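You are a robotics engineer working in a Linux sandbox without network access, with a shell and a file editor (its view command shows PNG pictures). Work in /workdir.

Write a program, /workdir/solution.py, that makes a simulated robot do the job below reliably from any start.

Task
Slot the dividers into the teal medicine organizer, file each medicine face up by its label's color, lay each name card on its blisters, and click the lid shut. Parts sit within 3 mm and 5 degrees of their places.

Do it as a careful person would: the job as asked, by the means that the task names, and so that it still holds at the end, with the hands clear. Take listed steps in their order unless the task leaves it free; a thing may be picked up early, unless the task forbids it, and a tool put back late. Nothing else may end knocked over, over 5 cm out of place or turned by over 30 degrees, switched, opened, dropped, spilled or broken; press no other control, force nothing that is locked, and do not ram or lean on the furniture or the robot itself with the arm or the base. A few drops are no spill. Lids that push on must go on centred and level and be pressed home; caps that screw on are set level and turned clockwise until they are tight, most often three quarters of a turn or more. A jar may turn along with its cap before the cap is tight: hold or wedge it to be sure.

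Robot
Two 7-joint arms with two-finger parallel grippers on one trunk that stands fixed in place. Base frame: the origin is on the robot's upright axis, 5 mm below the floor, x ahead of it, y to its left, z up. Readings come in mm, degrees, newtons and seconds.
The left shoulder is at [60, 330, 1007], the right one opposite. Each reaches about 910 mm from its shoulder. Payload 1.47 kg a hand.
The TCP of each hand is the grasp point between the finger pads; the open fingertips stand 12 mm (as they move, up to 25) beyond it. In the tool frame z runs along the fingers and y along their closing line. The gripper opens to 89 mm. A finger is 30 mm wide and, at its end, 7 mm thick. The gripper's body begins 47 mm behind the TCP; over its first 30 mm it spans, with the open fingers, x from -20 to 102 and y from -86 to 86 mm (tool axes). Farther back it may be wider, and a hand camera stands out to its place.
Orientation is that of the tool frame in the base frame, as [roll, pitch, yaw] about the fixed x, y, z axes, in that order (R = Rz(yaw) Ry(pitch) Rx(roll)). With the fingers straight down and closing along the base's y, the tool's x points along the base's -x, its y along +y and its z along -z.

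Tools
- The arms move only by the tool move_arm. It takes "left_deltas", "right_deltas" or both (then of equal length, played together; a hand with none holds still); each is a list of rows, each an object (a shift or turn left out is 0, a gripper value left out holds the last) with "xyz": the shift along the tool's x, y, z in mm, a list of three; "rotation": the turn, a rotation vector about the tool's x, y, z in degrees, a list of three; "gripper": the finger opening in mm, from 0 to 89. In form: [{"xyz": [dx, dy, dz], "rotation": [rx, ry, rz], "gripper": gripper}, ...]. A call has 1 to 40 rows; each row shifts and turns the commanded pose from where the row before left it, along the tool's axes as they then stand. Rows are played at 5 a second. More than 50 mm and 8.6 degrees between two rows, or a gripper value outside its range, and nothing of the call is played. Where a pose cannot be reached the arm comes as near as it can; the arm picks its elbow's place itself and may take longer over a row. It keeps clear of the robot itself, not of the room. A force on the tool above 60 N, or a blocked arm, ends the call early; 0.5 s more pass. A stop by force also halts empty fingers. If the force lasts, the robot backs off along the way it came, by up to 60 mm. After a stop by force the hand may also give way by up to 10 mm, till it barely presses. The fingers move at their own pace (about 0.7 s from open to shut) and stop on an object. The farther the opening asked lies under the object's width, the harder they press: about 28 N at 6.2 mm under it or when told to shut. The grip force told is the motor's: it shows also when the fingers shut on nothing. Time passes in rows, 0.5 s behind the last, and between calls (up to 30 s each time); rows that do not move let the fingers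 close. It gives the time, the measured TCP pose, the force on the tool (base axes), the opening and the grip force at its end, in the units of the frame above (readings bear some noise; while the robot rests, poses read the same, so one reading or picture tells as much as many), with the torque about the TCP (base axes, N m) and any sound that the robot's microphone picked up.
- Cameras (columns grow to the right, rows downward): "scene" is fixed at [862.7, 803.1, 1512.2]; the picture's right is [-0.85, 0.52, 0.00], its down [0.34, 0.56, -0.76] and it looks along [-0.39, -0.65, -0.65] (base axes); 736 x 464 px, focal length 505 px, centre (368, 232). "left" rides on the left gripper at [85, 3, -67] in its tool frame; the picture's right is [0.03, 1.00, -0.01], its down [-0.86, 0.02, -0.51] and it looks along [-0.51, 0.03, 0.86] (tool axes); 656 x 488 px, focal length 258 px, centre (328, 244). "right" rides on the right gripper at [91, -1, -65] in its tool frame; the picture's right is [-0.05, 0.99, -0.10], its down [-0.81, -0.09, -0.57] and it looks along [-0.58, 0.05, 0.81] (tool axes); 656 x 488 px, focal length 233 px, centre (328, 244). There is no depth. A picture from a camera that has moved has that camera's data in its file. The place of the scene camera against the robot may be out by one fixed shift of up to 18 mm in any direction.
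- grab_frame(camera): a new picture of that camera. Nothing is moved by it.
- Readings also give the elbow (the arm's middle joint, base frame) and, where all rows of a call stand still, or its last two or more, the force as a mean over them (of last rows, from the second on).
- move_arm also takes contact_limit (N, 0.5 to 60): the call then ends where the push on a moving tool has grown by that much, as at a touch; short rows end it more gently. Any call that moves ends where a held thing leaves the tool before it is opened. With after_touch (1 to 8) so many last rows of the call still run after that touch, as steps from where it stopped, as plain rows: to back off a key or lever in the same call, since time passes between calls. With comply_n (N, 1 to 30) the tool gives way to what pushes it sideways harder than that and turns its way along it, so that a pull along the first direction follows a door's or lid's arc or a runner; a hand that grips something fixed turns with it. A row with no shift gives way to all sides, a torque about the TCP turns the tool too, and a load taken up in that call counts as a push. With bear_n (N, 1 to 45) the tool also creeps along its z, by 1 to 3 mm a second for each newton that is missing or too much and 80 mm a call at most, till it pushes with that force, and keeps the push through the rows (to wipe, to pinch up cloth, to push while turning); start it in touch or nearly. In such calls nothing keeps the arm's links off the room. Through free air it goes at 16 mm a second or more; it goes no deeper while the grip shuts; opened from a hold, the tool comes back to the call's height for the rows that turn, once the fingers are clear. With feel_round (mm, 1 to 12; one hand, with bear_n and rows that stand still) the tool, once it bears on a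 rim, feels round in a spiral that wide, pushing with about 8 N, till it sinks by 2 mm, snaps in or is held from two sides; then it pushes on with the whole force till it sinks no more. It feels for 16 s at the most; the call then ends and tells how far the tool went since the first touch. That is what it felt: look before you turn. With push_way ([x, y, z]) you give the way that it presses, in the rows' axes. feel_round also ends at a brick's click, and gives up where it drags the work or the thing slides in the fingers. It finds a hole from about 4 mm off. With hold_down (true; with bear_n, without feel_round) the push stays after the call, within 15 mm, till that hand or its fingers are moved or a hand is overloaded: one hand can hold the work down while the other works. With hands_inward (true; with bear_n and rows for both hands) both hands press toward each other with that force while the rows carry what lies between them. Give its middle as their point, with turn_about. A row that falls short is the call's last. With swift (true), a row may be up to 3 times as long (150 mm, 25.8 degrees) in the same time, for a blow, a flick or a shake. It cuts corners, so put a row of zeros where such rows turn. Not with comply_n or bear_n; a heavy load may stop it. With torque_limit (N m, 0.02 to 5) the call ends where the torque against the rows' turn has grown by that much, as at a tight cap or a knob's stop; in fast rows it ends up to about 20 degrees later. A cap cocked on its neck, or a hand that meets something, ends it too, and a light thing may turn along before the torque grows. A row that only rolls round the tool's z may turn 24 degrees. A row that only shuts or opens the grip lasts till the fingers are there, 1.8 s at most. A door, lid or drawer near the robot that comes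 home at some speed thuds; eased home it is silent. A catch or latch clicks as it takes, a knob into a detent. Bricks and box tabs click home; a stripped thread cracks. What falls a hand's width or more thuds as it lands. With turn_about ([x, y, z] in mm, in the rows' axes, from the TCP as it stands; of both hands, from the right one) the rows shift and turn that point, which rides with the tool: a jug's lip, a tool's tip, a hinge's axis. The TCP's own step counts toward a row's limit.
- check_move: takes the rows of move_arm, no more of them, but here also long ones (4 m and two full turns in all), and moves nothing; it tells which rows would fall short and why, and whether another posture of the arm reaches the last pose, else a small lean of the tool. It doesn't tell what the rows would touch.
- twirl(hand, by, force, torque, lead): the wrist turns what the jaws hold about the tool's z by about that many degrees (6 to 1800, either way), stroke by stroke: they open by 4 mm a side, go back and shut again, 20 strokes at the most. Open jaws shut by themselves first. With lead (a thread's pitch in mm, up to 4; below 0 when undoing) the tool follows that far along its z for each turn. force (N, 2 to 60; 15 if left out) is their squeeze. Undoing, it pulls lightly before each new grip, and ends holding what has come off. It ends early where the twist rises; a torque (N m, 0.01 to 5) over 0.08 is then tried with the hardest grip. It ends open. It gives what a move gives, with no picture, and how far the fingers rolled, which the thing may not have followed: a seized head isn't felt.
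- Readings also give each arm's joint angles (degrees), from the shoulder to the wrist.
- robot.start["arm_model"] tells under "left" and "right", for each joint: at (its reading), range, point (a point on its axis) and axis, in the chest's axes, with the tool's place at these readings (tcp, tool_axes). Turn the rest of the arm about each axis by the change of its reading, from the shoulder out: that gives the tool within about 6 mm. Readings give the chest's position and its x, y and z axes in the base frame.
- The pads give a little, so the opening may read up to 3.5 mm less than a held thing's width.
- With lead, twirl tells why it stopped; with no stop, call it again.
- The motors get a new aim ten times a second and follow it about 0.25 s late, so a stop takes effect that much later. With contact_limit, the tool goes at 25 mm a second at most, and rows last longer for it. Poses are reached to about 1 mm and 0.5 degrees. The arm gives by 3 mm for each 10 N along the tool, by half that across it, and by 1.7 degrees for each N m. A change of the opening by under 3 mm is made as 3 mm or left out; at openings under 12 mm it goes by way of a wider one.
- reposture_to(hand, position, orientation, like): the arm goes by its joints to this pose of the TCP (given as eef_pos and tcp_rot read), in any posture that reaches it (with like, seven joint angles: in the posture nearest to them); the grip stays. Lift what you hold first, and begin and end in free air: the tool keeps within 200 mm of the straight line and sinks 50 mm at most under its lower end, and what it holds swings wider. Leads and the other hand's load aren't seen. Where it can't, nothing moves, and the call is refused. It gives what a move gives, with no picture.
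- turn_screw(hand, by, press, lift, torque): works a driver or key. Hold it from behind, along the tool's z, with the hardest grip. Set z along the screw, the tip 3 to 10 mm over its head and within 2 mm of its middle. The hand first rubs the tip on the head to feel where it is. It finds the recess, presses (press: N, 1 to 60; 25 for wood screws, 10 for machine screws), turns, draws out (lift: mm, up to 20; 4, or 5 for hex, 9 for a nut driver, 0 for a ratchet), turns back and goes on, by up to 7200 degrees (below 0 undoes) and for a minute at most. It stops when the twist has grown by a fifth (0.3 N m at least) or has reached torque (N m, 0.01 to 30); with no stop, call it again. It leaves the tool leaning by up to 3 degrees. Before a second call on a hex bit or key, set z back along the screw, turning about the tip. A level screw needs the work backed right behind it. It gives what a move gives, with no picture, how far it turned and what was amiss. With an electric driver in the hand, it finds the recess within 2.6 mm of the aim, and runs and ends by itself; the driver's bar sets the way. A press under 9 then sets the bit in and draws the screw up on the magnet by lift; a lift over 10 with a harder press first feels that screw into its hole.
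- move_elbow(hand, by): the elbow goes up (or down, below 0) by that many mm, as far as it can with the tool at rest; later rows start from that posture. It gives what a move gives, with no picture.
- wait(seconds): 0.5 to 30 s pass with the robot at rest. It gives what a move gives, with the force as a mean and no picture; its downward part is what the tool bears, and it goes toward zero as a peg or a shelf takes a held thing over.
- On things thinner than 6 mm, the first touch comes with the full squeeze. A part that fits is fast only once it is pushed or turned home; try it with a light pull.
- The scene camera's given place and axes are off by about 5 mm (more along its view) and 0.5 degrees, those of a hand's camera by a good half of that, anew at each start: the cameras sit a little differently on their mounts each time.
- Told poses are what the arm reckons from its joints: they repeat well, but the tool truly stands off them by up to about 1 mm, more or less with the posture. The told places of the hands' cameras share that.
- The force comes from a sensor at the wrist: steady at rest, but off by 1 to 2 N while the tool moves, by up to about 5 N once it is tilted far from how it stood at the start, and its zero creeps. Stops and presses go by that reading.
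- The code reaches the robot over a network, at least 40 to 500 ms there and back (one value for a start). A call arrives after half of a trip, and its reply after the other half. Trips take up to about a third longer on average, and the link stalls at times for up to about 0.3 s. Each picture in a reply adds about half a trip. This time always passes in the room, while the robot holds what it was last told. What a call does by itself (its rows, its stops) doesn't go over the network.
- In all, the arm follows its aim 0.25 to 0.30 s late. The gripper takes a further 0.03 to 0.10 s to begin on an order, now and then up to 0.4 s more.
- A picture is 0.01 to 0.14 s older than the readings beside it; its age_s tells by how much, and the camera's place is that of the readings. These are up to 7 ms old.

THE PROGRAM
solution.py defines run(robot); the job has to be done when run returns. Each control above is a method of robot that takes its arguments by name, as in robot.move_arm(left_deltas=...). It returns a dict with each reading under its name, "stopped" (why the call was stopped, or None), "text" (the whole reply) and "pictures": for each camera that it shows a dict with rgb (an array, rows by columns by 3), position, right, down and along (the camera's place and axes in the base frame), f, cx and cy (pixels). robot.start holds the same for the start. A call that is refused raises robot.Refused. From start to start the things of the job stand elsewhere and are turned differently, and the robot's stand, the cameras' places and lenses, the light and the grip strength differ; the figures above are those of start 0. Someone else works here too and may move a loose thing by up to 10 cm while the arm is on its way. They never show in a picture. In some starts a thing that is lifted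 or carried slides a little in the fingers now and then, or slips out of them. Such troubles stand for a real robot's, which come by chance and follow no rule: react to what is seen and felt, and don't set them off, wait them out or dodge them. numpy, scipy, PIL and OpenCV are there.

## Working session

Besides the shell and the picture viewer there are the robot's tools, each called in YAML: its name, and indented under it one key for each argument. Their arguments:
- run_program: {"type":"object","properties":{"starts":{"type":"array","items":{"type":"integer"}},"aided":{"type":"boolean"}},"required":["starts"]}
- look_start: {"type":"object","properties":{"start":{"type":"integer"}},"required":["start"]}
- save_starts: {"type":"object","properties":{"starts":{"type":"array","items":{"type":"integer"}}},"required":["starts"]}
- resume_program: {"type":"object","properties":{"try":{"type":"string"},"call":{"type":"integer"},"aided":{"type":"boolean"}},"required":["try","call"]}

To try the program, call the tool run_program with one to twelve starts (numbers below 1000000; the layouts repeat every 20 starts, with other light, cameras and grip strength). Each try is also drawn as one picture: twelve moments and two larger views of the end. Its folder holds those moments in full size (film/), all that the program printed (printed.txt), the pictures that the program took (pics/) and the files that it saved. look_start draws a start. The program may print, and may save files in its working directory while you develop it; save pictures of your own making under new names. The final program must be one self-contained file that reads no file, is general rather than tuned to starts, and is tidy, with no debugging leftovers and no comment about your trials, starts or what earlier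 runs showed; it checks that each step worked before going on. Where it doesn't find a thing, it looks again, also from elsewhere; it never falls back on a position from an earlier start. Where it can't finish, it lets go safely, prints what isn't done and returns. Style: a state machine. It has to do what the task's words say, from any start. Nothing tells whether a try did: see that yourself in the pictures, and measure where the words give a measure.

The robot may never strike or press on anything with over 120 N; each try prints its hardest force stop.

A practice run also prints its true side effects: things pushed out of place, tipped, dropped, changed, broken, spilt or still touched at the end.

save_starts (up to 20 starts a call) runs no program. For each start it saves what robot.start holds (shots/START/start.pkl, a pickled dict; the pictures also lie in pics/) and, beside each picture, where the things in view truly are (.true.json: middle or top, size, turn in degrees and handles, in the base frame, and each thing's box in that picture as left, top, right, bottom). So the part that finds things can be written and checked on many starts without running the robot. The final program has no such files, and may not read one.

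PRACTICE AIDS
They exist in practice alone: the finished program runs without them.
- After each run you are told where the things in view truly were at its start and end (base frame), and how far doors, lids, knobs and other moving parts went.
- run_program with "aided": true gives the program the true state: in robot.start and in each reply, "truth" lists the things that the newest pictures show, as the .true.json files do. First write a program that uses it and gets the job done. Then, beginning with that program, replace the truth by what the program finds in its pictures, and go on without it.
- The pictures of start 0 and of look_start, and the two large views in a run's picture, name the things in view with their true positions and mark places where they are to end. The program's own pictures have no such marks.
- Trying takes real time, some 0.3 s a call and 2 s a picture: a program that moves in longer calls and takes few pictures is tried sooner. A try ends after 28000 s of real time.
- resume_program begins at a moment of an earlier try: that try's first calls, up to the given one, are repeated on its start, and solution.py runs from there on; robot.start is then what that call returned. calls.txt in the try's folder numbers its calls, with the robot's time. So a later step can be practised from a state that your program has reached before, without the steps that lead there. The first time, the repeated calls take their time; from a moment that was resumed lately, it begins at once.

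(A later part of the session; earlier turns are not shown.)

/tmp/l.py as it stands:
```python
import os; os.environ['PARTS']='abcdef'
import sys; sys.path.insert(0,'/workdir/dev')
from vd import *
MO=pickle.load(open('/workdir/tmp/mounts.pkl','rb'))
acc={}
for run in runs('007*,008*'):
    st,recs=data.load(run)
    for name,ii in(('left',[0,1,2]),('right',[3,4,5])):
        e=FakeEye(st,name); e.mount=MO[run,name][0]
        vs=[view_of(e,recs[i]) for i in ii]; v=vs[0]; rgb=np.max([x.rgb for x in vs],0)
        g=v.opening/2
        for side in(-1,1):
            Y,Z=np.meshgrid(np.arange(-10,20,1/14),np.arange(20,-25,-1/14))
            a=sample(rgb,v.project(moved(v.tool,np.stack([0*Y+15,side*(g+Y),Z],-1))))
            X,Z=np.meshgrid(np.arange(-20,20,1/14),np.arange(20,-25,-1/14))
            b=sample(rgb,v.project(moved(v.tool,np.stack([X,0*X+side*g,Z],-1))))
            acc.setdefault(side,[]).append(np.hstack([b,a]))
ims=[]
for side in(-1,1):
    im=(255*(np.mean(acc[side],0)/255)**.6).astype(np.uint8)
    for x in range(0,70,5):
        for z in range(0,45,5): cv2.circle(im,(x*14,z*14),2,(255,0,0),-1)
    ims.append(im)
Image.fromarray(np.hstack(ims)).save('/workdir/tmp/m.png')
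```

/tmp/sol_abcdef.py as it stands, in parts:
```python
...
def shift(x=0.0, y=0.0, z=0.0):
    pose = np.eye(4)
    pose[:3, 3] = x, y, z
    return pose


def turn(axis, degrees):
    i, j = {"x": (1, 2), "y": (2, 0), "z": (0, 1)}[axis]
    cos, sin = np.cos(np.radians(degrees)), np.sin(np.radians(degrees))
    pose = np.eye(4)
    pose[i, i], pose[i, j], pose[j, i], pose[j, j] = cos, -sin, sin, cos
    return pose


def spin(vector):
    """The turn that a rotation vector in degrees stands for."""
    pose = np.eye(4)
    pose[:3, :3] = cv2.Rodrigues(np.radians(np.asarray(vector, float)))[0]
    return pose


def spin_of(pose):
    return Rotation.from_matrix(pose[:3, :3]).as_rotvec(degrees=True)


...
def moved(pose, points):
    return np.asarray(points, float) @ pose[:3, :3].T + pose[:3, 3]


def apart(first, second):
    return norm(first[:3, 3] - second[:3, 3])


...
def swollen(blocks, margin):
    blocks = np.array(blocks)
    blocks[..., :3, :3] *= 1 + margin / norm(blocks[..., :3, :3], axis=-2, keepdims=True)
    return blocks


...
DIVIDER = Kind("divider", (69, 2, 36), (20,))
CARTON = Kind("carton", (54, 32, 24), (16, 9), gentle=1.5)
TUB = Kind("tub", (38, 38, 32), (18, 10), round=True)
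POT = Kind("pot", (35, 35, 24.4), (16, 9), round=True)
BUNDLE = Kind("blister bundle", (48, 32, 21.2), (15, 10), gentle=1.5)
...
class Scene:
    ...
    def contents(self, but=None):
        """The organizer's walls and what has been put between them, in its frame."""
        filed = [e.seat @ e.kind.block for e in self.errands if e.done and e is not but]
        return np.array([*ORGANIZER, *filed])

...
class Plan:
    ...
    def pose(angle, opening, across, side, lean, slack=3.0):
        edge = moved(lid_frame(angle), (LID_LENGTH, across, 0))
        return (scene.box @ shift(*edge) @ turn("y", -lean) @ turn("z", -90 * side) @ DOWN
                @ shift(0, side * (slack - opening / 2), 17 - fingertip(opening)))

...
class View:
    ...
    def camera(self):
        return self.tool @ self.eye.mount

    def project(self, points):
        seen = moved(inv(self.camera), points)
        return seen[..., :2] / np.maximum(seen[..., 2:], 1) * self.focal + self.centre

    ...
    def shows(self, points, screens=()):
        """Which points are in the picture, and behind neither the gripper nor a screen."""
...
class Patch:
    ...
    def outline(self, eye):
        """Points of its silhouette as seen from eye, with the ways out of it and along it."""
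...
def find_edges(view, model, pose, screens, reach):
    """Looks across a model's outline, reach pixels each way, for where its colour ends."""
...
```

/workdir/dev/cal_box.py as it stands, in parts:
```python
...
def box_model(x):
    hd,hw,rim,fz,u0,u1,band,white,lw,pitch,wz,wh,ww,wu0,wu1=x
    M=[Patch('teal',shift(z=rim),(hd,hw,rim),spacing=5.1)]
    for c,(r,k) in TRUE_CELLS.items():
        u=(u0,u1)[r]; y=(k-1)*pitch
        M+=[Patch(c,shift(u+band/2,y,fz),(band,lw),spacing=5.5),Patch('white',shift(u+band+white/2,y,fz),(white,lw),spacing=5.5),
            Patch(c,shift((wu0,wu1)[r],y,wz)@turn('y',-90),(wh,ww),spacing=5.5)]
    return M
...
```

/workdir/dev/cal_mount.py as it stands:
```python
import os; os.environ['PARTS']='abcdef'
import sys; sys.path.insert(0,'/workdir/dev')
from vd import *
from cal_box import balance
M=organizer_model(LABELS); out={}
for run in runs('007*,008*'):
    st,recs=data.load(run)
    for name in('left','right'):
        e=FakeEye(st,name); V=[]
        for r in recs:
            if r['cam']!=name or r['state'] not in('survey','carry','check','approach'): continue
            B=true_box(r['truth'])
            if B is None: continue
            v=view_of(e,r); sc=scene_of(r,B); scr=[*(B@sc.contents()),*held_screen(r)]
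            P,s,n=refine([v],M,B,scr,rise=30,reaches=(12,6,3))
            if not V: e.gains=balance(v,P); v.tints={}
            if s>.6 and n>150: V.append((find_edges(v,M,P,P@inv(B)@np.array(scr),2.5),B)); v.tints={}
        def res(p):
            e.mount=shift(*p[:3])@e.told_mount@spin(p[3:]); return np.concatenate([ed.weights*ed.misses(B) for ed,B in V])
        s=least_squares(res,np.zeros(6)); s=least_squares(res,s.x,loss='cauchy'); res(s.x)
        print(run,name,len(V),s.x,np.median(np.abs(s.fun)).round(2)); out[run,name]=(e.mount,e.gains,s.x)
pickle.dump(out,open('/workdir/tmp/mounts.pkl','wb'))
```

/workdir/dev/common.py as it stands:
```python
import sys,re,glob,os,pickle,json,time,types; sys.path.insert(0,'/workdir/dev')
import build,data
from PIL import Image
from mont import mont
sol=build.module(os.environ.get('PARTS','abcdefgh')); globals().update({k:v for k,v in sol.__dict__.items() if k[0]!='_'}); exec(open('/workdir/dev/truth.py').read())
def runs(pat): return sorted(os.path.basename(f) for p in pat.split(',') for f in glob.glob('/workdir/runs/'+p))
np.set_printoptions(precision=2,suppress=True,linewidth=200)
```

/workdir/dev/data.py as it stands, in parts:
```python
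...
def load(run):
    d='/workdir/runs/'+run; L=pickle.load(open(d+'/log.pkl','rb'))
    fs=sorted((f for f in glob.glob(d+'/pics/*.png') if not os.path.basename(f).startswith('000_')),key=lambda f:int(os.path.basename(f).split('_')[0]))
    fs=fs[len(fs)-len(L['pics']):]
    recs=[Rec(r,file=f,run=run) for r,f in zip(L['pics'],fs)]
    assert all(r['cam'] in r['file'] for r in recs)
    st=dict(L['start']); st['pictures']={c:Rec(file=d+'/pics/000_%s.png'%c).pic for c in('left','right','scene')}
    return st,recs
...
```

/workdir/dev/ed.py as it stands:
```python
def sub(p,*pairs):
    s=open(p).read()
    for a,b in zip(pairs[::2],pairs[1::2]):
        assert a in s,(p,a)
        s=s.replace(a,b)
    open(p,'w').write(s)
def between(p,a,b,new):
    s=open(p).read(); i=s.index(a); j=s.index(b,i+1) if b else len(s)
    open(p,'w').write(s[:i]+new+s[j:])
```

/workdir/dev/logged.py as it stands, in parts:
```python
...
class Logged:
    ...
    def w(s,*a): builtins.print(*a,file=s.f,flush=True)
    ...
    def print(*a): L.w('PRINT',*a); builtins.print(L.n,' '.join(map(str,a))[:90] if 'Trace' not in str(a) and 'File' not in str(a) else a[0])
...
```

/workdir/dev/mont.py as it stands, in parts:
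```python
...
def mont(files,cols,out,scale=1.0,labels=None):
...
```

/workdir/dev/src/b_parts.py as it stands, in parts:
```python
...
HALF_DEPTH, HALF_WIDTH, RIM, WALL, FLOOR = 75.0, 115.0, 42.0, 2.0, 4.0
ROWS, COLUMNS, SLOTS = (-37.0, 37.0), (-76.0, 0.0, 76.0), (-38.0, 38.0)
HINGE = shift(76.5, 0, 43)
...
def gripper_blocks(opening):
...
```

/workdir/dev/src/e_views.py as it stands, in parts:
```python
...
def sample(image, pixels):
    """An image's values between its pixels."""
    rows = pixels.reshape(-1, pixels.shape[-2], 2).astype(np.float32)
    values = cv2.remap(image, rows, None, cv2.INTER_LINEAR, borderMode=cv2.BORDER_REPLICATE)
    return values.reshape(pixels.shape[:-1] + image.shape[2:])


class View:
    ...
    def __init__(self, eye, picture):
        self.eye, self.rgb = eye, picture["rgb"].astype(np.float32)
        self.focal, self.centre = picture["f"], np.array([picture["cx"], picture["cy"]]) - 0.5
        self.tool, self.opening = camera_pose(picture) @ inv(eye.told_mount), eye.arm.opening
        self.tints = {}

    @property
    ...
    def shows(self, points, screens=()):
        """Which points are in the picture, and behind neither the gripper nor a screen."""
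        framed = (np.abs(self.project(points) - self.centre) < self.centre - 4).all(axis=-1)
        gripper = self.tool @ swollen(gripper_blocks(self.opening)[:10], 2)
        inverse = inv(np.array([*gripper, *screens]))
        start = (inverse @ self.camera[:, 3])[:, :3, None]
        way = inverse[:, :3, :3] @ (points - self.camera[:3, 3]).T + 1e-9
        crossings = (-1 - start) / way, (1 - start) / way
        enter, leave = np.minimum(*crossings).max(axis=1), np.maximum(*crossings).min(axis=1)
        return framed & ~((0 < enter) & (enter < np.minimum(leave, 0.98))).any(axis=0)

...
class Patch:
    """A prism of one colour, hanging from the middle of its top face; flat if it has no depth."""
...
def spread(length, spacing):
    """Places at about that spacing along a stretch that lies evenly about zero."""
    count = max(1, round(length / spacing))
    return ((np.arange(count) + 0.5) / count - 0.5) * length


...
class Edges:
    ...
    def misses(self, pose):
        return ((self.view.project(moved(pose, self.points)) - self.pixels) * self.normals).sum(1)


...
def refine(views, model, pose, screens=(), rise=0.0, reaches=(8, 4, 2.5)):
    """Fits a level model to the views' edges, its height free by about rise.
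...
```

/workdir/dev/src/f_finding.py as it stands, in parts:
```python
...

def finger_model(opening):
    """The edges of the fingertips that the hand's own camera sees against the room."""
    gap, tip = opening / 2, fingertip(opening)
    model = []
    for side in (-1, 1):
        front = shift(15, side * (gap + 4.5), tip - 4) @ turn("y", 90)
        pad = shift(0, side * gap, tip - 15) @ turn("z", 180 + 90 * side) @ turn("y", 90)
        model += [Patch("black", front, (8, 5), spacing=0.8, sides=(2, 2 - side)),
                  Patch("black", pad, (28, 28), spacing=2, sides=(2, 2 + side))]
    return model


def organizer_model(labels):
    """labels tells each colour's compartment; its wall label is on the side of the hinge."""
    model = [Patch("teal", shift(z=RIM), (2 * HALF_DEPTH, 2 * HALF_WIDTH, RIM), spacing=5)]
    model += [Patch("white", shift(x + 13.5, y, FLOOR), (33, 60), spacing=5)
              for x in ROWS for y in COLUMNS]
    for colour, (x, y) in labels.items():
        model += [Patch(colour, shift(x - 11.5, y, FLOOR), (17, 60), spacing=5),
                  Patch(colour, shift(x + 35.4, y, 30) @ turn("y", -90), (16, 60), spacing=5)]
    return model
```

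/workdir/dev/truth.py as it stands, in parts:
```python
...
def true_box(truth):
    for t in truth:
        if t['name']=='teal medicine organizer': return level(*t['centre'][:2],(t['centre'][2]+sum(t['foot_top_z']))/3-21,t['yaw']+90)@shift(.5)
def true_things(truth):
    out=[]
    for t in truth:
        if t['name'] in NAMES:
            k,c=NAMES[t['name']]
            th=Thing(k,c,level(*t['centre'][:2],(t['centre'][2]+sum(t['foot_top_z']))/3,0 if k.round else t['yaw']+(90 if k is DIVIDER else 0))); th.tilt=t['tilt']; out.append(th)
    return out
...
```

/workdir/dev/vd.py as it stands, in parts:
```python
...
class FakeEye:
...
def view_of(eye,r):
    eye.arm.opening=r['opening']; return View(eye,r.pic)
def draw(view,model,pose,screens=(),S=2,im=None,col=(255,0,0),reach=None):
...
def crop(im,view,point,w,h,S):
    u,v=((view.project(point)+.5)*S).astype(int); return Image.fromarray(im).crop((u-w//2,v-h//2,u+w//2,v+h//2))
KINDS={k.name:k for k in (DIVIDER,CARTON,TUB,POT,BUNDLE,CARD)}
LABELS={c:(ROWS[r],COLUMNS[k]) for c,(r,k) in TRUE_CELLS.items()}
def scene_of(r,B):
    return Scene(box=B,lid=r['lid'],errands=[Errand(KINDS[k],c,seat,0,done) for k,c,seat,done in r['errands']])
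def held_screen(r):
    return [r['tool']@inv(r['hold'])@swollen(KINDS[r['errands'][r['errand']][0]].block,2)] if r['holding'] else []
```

View /workdir/tmp/m.png

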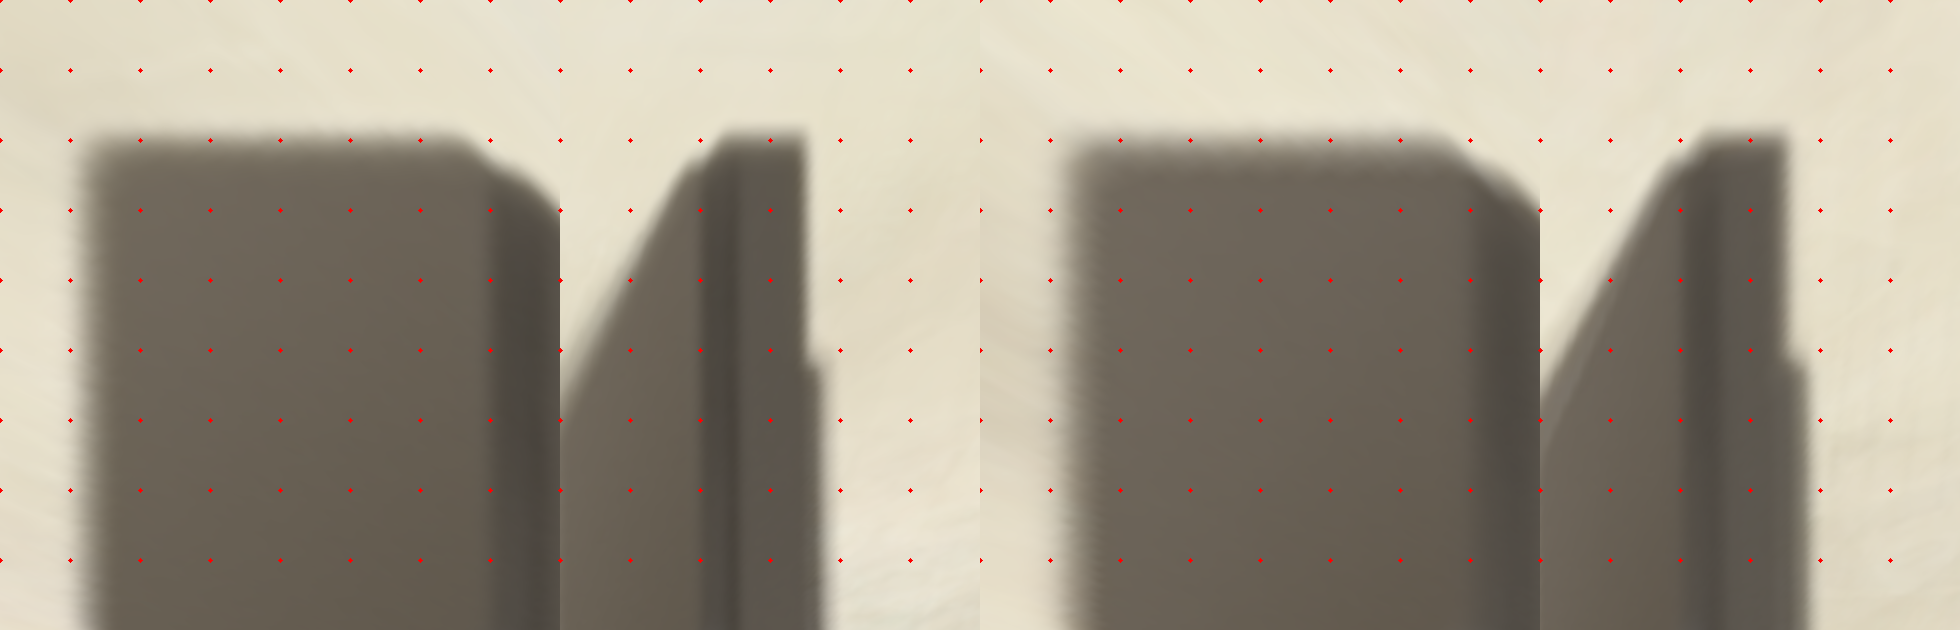

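```bash
cd /workdir && sed -e 's/^        s=least_squares(res,np.zeros(6)).*/        def res(p):\n            e.mount=shift(*p[:3])@e.told_mount@spin(p[3:6]); return np.concatenate([ed.weights*ed.misses(shift(*p[6:9])@B@np.diag([1+p[9]\/100]*3+[1])) for ed,B in V]+[p[8:9]*.5])\n        s=least_squares(res,np.zeros(10)); s=least_squares(res,s.x,loss="cauchy")/' -e 's/^pickle.dump.*/X=np.array([o[2] for o in out.values()]); print(X.mean(0),np.median(X,0),X.std(0),X[::2].mean(0),X[1::2].mean(0),sep="\\n")/' -e 's/print(run,name.*round(2)); //' dev/cal_mount.py > /tmp/l.py; python3 /tmp/l.py
```

```text
[-1.17  0.14  2.45  0.04 -0.02 -0.05 -0.07  0.07 -2.86 -0.62]
[-1.53  0.19 -0.58  0.01 -0.04 -0.08 -0.05  0.11  0.26 -0.57]
[ 2.29  1.74 24.42  0.16  0.22  0.23  0.39  0.42 24.47  0.14]
[-0.46 -0.06 -5.26  0.08  0.   -0.11 -0.07 -0.06  5.55 -0.62]
[ -1.89   0.35  10.15   0.01  -0.05   0.01  -0.06   0.2  -11.26  -0.61]
```

```bash
cd /workdir && cat > dev/cal_all.py <<'E'
import os; os.environ['PARTS']='abcdef'
import sys; sys.path.insert(0,'/workdir/dev')
from vd import *
from cal_box import box_model,names
MO=pickle.load(open('/workdir/tmp/mounts.pkl','rb'))
x=np.array([150,230,42,4,-56.7,17,17,33,60,75.5,30,16,60,-1.6,72.])
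M=box_model(x); Ms=[box_model(x+1e-3*d) for d in np.eye(len(x))]
H=np.eye(len(x))*1e-3; g=np.zeros(len(x)); keep={}
for run in runs('007*,008*'):
    st,recs=data.load(run)
    for name in('left','right'):
        e=FakeEye(st,name); e.mount,e.gains,p0=MO[run,name]; R=[];JX=[];JP=[]
        for r in recs:
            if r['cam']!=name or r['state'] not in('survey','carry','check','approach'): continue
            B=true_box(r['truth'])
            if B is None: continue
            v=view_of(e,r); sc=scene_of(r,B); scr=[*(B@sc.contents()),*held_screen(r)]
            ed=find_edges(v,M,B,scr,3)
            if (ed.weights>.3).sum()<150: continue
            eye=moved(inv(B),v.camera[:3,3]); allp=lambda M:np.concatenate([p.outline(eye)[0] for p in M]); A=allp(M); vis=v.shows(moved(B,A),scr)
            f=lambda pts,P=B:((v.project(moved(P,pts))-ed.pixels)*ed.normals).sum(1)
            r0=f(A[vis]); w=ed.weights/np.sqrt(1+r0**2); w/=norm(w)
            try: JX.append(np.array([np.clip((f(allp(m)[vis])-r0)/1e-3,-5,5) for m in Ms]).T*w[:,None])
            except IndexError: continue
            J=[]; m0=e.mount
            for d in np.eye(9)*1e-3:
                e.mount=shift(*d[:3])@m0@spin(d[3:6]); J.append((f(A[vis],shift(*d[6:])@B)-r0)/1e-3)
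            e.mount=m0; JP.append(np.array(J).T*w[:,None]); R.append(r0*w)
        pri=np.diag([0,0,0,0,0,0,.2,.2,.3])
        Jp=np.vstack(JP+[pri]); Jx=np.vstack(JX+[np.zeros((9,len(x)))]); r=np.concatenate(R+[np.zeros(9)])
        Pi=np.linalg.pinv(Jp); Jr=Jx-Jp@(Pi@Jx); H+=Jr.T@Jr; g+=Jr.T@r; keep[run,name]=(e,p0,Pi@r,Pi@Jx)
dx=-np.linalg.solve(H,g); print(dict(zip(names,np.round(x+dx,2).tolist()))); print(np.sqrt(np.diag(inv(H)))*.2)
out={}
for k,(e,p0,a,b) in keep.items():
    d=-(a+b@dx); out[k]=(shift(*d[:3])@e.mount@spin(d[3:6]),e.gains,p0[:6]+d[:6])
print(np.mean([o[2] for o in out.values()],0)); pickle.dump(out,open('/workdir/tmp/mounts2.pkl','wb'))
E
time python3 dev/cal_all.py
```

```text
{'hd': 149.49, 'hw': 229.53, 'rim': 41.08, 'fz': 3.54, 'u0': -56.68, 'u1': 16.93, 'band': 16.87, 'white': 33.14, 'lw': 60.13, 'pitch': 75.46, 'wz': 29.37, 'wh': 15.63, 'ww': 59.73, 'wu0': -1.71, 'wu1': 71.76}
[0.06 0.06 0.14 0.12 0.03 0.03 0.03 0.03 0.04 0.02 0.13 0.05 0.07 0.04 0.06]
[-0.99  0.12 -0.49  0.01 -0.04 -0.05]
real	0m43.850s
user	0m46.165s
sys	0m2.178s
```

```bash
cd /workdir && python3 - <<'E'
import sys; sys.path.insert(0,'/workdir/dev')
from ed import *
sub('/workdir/dev/src/b_parts.py','(-37.0, 37.0), (-76.0, 0.0, 76.0), (-38.0, 38.0)','(-36.8, 36.8), (-75.5, 0.0, 75.5), (-37.75, 37.75)')
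sub('/workdir/dev/src/f_finding.py','x + 35.4, y, 30','x + 35, y, 29.8')
sub('/workdir/dev/src/e_views.py','''        self.tints = {}
''','''        self.screens = [*self.tool @ swollen(gripper_blocks(self.opening)[:10], 2)]
        self.tints = {}
''','''        gripper = self.tool @ swollen(gripper_blocks(self.opening)[:10], 2)
        inverse = inv(np.array([*gripper, *screens]))
''','''        inverse = inv(np.reshape([*self.screens, *screens], (-1, 4, 4)))
''')
between('/workdir/dev/src/f_finding.py','def finger_model','def organizer_model','''def finger_model(opening):
    """The edges of the open fingers that the hand's own camera sees against the room."""
    model = []
    for side in (-1, 1):
        front = shift(15, side * (opening / 2 + 4.8), 3.2) @ turn("y", 90)
        pad = shift(0, side * opening / 2, -2) @ turn("z", -90 * side) @ turn("y", 90)
        model += [Patch("black", front, (15, 5), spacing=0.8, sides=(2, 2 - side)),
                  Patch("black", pad, (26, 27), spacing=2, sides=(2, 2 + side))]
    return model


''')
E
cat > dev/cal_fingers.py <<'E'
import os; os.environ['PARTS']='abcdef'
import sys; sys.path.insert(0,'/workdir/dev')
from vd import *
MO=pickle.load(open('/workdir/tmp/mounts2.pkl','rb'))
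def fm(opening,x):
    model=[]
    for side in (-1, 1):
        front = shift(15, side * (opening / 2 + x[0]), x[1]) @ turn("y", 90)
        pad = shift(x[2], side * opening / 2, x[3]) @ turn("z", -90 * side) @ turn("y", 90)
        model += [Patch("black", front, (15, 5), spacing=0.8, sides=(2, 2 - side)),
                  Patch("black", pad, (26, 26), spacing=2, sides=(2, 2 + side))]
    return model
V=[]
for run in runs('007*,008*'):
    st,recs=data.load(run)
    for name,ii in(('left',[0,1]),('right',[3,4])):
        e=FakeEye(st,name); e.mount=MO[run,name][0]
        vs=[view_of(e,recs[i]) for i in ii]; v=vs[0]; v.rgb=np.max([x.rgb for x in vs],0); v.screens=[]; v.name=run+name; V.append(v)
x=np.array([4.8,3.2,-.5,-2])
for it in range(3):
    E=[find_edges(v,fm(v.opening,x),v.tool,(),3) for v in V]
    def res(x):
        out=[]
        for v,e in zip(V,E):
            e.points=np.concatenate([p.outline(v.eye.mount[:3,3])[0] for p in fm(v.opening,x)]); out.append(e.weights*e.misses(v.tool))
        return np.concatenate(out)
    x=least_squares(res,x,loss='soft_l1').x; print(x)
D=[]
for v in V:
    true=v.eye.mount; v.eye.mount=v.eye.told_mount
    P,s,n=refine([v],fm(v.opening,x),v.tool,rise=30,reaches=(16,10,5,2.5)); m=inv(P)@v.camera
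    d=m@inv(true); D.append([*(moved(d,(0,0,20))-(0,0,20)),*(moved(d,(0,0,100))-(0,0,100)),*spin_of(d),s])
D=np.array(D); print(D.mean(0),D.std(0),np.abs(D).max(0),D[:,-1].min(),sep='\n')
E
time python3 dev/cal_fingers.py
```

```text
[ 5.06  3.55 -1.16 -2.01]
[ 5.05  3.55 -1.17 -2.03]
[ 5.05  3.55 -1.17 -2.03]
[-0.02 -0.08  0.12 -0.03  0.01  0.12 -0.06 -0.01 -0.06  1.  ]
[0.25 0.33 0.77 0.34 0.33 0.77 0.21 0.16 0.21 0.  ]
[0.81 0.86 2.32 0.72 0.77 2.32 0.53 0.36 0.48 1.  ]
1.0
real	0m3.249s
user	0m3.299s
sys	0m0.164s
```

```bash
cd /workdir && python3 - <<'E'
import sys; sys.path.insert(0,'/workdir/dev')
from ed import *
sub('/workdir/dev/src/f_finding.py','+ 4.8), 3.2)','+ 5), 3.5)','shift(0, side * opening / 2, -2)','shift(-1.2, side * opening / 2, -2)','(26, 27)','(26, 26)')
E
cat > /tmp/l.py <<'E'
import os; os.environ['PARTS']='abcdef'
import sys; sys.path.insert(0,'/workdir/dev')
from vd import *
MO=pickle.load(open('/workdir/tmp/mounts2.pkl','rb'))
S={}; ims=[]; raw=[]
def add(k,v,P,top=.5):
    P=P[v.shows(P)]
    if len(P)<10: return
    c=sample(cv2.GaussianBlur(v.rgb,(0,0),.7),v.project(P))*v.eye.gains; h=cv2.cvtColor(c[None].astype(np.float32),cv2.COLOR_RGB2HSV)[0]
    c=c[h[:,1]*h[:,2]>=np.quantile(h[:,1]*h[:,2],1-top)].mean(0); h=cv2.cvtColor(c[None,None].astype(np.float32),cv2.COLOR_RGB2HSV)[0,0]
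    if ('red' in k) and h[0]>180: h[0]-=360
    if ('pink' in k) and h[0]<90: h[0]+=360
    S.setdefault(k,[]).append(h)
G=lambda a,b,z:np.array([(x,y,z) for x in spread(a,1) for y in spread(b,1)])
for run in runs('007*,008*'):
    st,recs=data.load(run); E={}
    for name in('left','right'): e=E[name]=FakeEye(st,name); e.mount,e.gains,_=MO[run,name]
    for i,r in enumerate(recs):
        if i in(0,3):
            v=view_of(E[r['cam']],r); B=true_box(r['truth'])
            for c,(x,y) in LABELS.items():
                add('band '+c,v,moved(B@shift(x-8,y),G(6,40,4)),1); add('wall '+c,v,moved(B@shift(x+35,y,30)@turn('y',-90),G(12,54,0)))
            add('teal floor',v,moved(B@shift(-35,37.75),G(30,6,4)),1)
            for s in(-1,1): add('teal side',v,moved(B@shift(0,113*s,22)@turn('x',90),G(100,20,0)),1)
            add('counter',v,moved(B@shift(0,-130),G(100,6,0)),1)
        if r['state']=='approach':
            k,c=r['errands'][r['errand']][:2]; k=KINDS[k]; T=[t for t in true_things(r['truth']) if t.kind is k and t.colour==c]
            if not T: continue
            t=min(T,key=lambda t:apart(t.pose,r['thing'])); v=view_of(E[r['cam']],r)
            add(k.name+' '+c,v,moved(t.pose,G(k.size[0]*.7,k.size[1]*.7,k.size[2]/2-3*(k is BUNDLE))),.15 if k is BUNDLE else .5)
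            if k is DIVIDER: add('wood',v,moved(t.pose@shift(0,10),G(40,6,-8)),1)
            if k is BUNDLE:
                X,Y=np.meshgrid(np.arange(-35,35,1/3.5),np.arange(25,-25,-1/3.5)); a=sample(v.rgb,v.project(moved(t.pose,np.stack([X,Y,0*X+7.5],-1))))
                a=np.clip(a*v.eye.gains,0,255).astype(np.uint8)
                for x in(-24,0,24):
                    for y in(-16,0,16): cv2.circle(a,(int((x+35)*3.5),int((y+25)*3.5)),2,(255,0,0),-1)
                ims.append(Image.fromarray(a))
for k in sorted(S):
    a=np.array(S[k]); print('%-22s'%k,np.percentile(a[:,0],[0,5,50,95,100]).round(),np.percentile(a[:,1],[0,5,50,100]),np.percentile(a[:,2],[0,50,100]).round())
mont(ims[:40],8,'/workdir/tmp/m.png')
E
python3 /tmp/l.py
```

```text
band blue              [216. 218. 221. 225. 227.] [0.57 0.58 0.63 0.71] [150. 216. 250.]
band green             [146. 147. 154. 160. 162.] [0.62 0.64 0.7  0.77] [100. 144. 168.]
band pink              [319. 321. 326. 335. 341.] [0.39 0.4  0.45 0.53] [167. 221. 237.]
band purple            [263. 264. 267. 272. 273.] [0.45 0.47 0.51 0.57] [ 97. 135. 162.]
band red               [-10.  -9.  -3.   5.   9.] [0.6  0.62 0.67 0.81] [149. 199. 226.]
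band yellow            [47. 47. 51. 53. 55.] [0.59 0.62 0.74 0.87] [158. 214. 234.]
blister bundle blue    [223. 223. 226. 229. 229.] [0.36 0.37 0.39 0.45] [168. 197. 256.]
blister bundle green   [125. 129. 139. 148. 149.] [0.22 0.24 0.33 0.39] [135. 161. 212.]
blister bundle pink    [325. 327. 335. 346. 347.] [0.29 0.29 0.33 0.39] [189. 211. 230.]
carton red             [-36. -18.  -1.   5.   8.] [0.11 0.26 0.73 0.77] [147. 205. 236.]
counter                [154. 160. 183. 192. 194.] [0.17 0.18 0.26 0.36] [108. 156. 198.]
divider white          [  4.  22. 179. 273. 294.] [0.01 0.01 0.03 0.25] [ 98. 207. 254.]
name card blue         [219. 220. 223. 226. 226.] [0.44 0.51 0.61 0.7 ] [179. 222. 245.]
name card green        [144. 147. 152. 158. 158.] [0.4  0.49 0.64 0.74] [102. 146. 204.]
name card pink         [313. 313. 321. 325. 327.] [0.39 0.42 0.48 0.57] [181. 219. 235.]
pot yellow             [ 46.  47.  52. 125. 213.] [0.05 0.08 0.53 0.93] [182. 212. 249.]
teal floor             [178. 180. 187. 193. 195.] [0.53 0.56 0.62 0.71] [111. 167. 206.]
teal side              [155. 162. 189. 197. 199.] [0.18 0.2  0.32 0.43] [107. 155. 192.]
tub purple             [239. 241. 259. 270. 271.] [0.18 0.18 0.27 0.61] [112. 187. 272.]
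wall blue              [202. 206. 214. 220. 223.] [0.33 0.35 0.41 0.53] [101. 151. 201.]
wall green             [143. 145. 156. 165. 170.] [0.25 0.26 0.32 0.44] [ 82. 124. 161.]
wall pink              [333. 334. 339. 351. 355.] [0.23 0.25 0.31 0.39] [128. 173. 197.]
wall purple            [238. 242. 259. 276. 282.] [0.13 0.15 0.22 0.31] [ 81. 109. 128.]
wall red               [-7. -5.  0.  7.  8.] [0.32 0.34 0.47 0.68] [109. 149. 190.]
wall yellow            [44. 44. 47. 49. 50.] [0.65 0.72 0.81 0.89] [127. 145. 182.]
wood                   [28. 29. 33. 49. 56.] [0.18 0.24 0.47 0.58] [105. 144. 197.]
```

View /workdir/tmp/m.png

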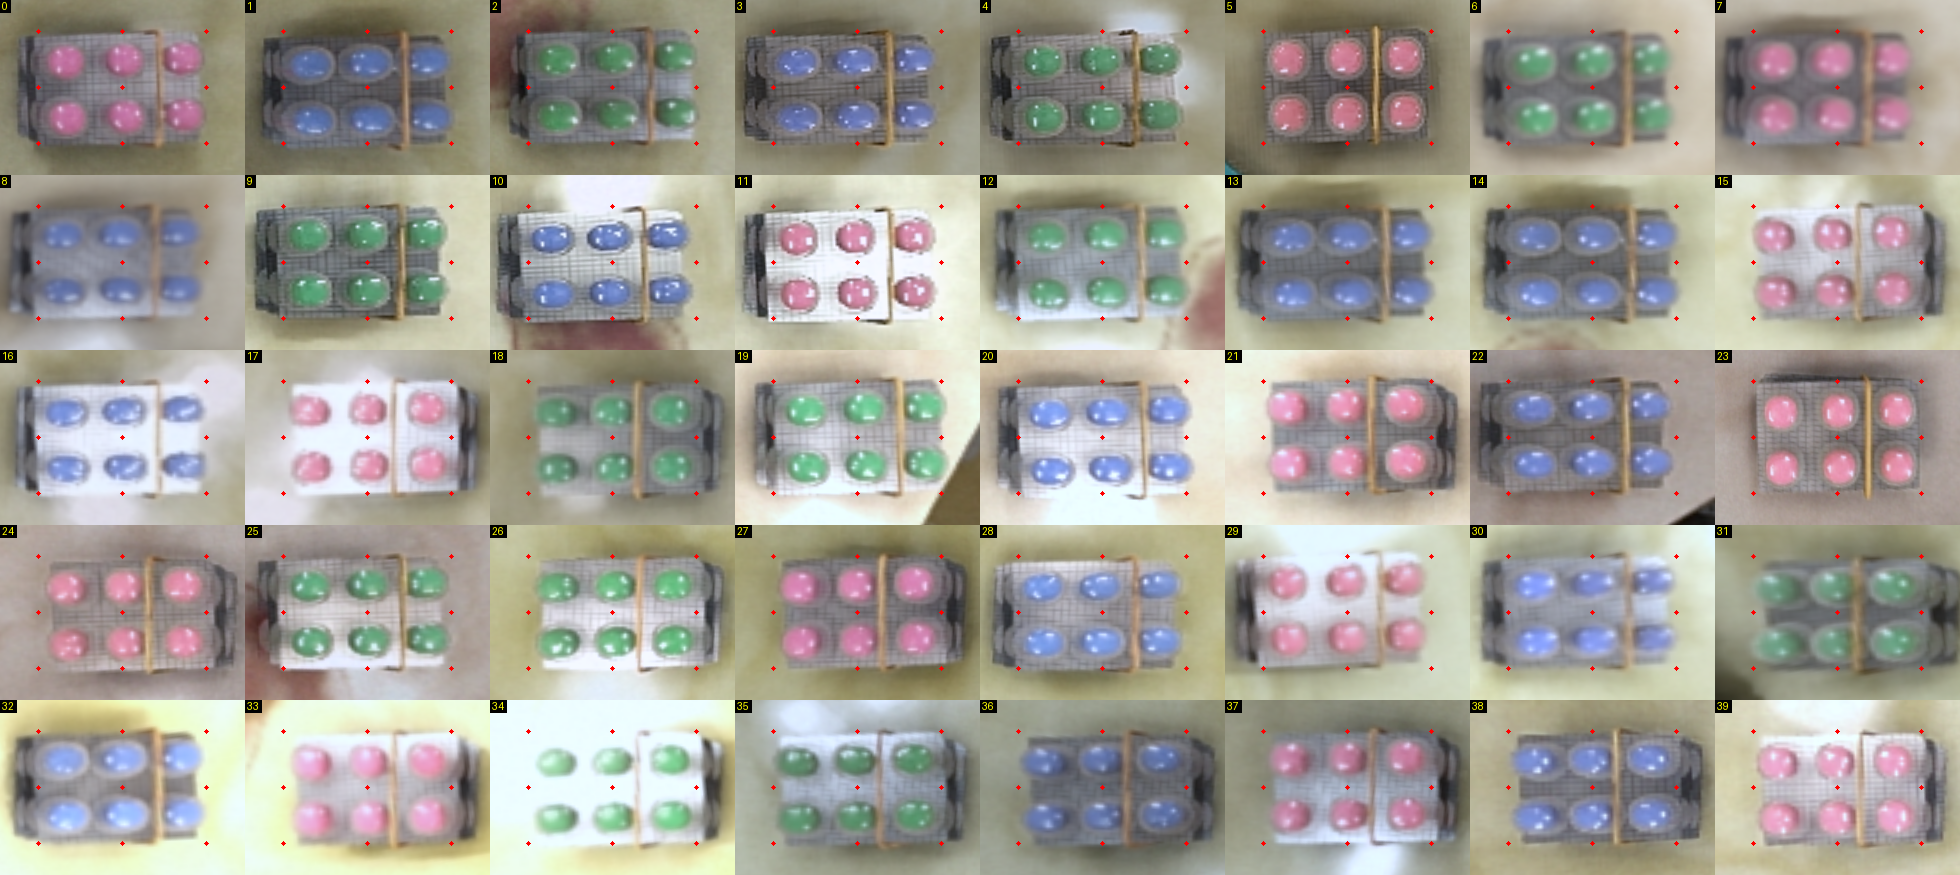

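```bash
cd /workdir && cat >> dev/vd.py <<'E'
def eyes_of(run,st):
    MO=pickle.load(open('/workdir/tmp/mounts2.pkl','rb')); E={}
    for name in('left','right'): e=E[name]=FakeEye(st,name); e.mount,e.gains,_=MO[run,name]
    return E
def target(r):
    k,c=r['errands'][r['errand']][:2]; k=KINDS[k]; T=[t for t in true_things(r['truth']) if t.kind is k and t.colour==c]
    ref=r['thing'] if r['state']=='approach' else r['tool'] if r['holding'] else r['box']@r['errands'][r['errand']][2]
    return min(T,key=lambda t:apart(t.pose,ref)) if T else None
E
cat > /tmp/l.py <<'E'
import os; os.environ['PARTS']='abcdef'
import sys; sys.path.insert(0,'/workdir/dev')
from vd import *
ims={TUB:[],POT:[],CARTON:[]}
for run in runs('007*,008*'):
    st,recs=data.load(run); E=eyes_of(run,st)
    for r in recs:
        if r['state']=='approach':
            t=target(r)
            if t and t.kind in ims:
                v=view_of(E[r['cam']],r); ims[t.kind].append(crop(draw(v,[],t.pose,S=1.5),v,t.pose[:3,3],160,170,1.5))
mont(sum(ims.values(),[]),12,'/workdir/tmp/m.png')
E
python3 /tmp/l.py
```

```text
(no output)
```

View /workdir/tmp/m.png

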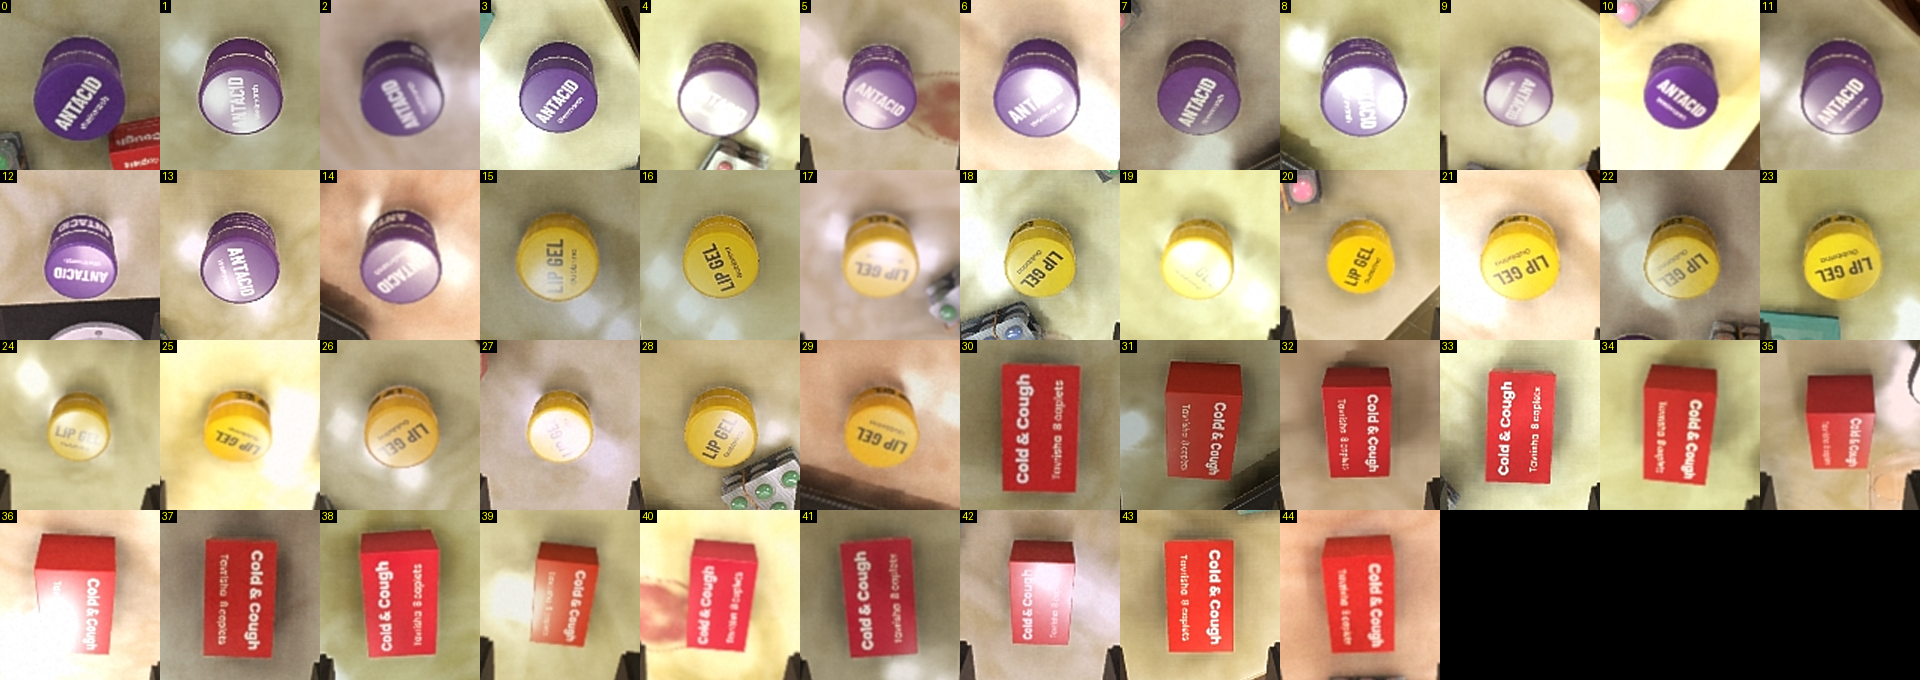

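```bash
cd /workdir && cat > /tmp/l.py <<'E'
import os; os.environ['PARTS']='abcdef'
import sys; sys.path.insert(0,'/workdir/dev')
from vd import *
ims={'approach':[],'carry':[]}
for run in runs('007*,008*'):
    st,recs=data.load(run); E=eyes_of(run,st)
    for r in recs:
        if r['state'] in ims and r['errand'] in((0,3) if r['state']=='approach' else (2,)):
            t=target(r)
            if t:
                v=view_of(E[r['cam']],r); im=draw(v,[],t.pose,S=2.5)
                for x in(-34.5,34.5):
                    for y in(-6,6):
                        for z in (18,-18): cv2.circle(im,tuple(((v.project(moved(t.pose,(x,y,z)))+.5)*2.5).astype(int).tolist()),2,(255,0,0) if z>0 else (0,0,255),-1)
                ims[r['state']].append(crop(im,v,t.pose[:3,3]+(0,0,5),128,390,2.5))
mont(ims['approach'][:30]+ims['carry'][:15],15,'/workdir/tmp/m.png')
E
python3 /tmp/l.py
```

```text
(no output)
```

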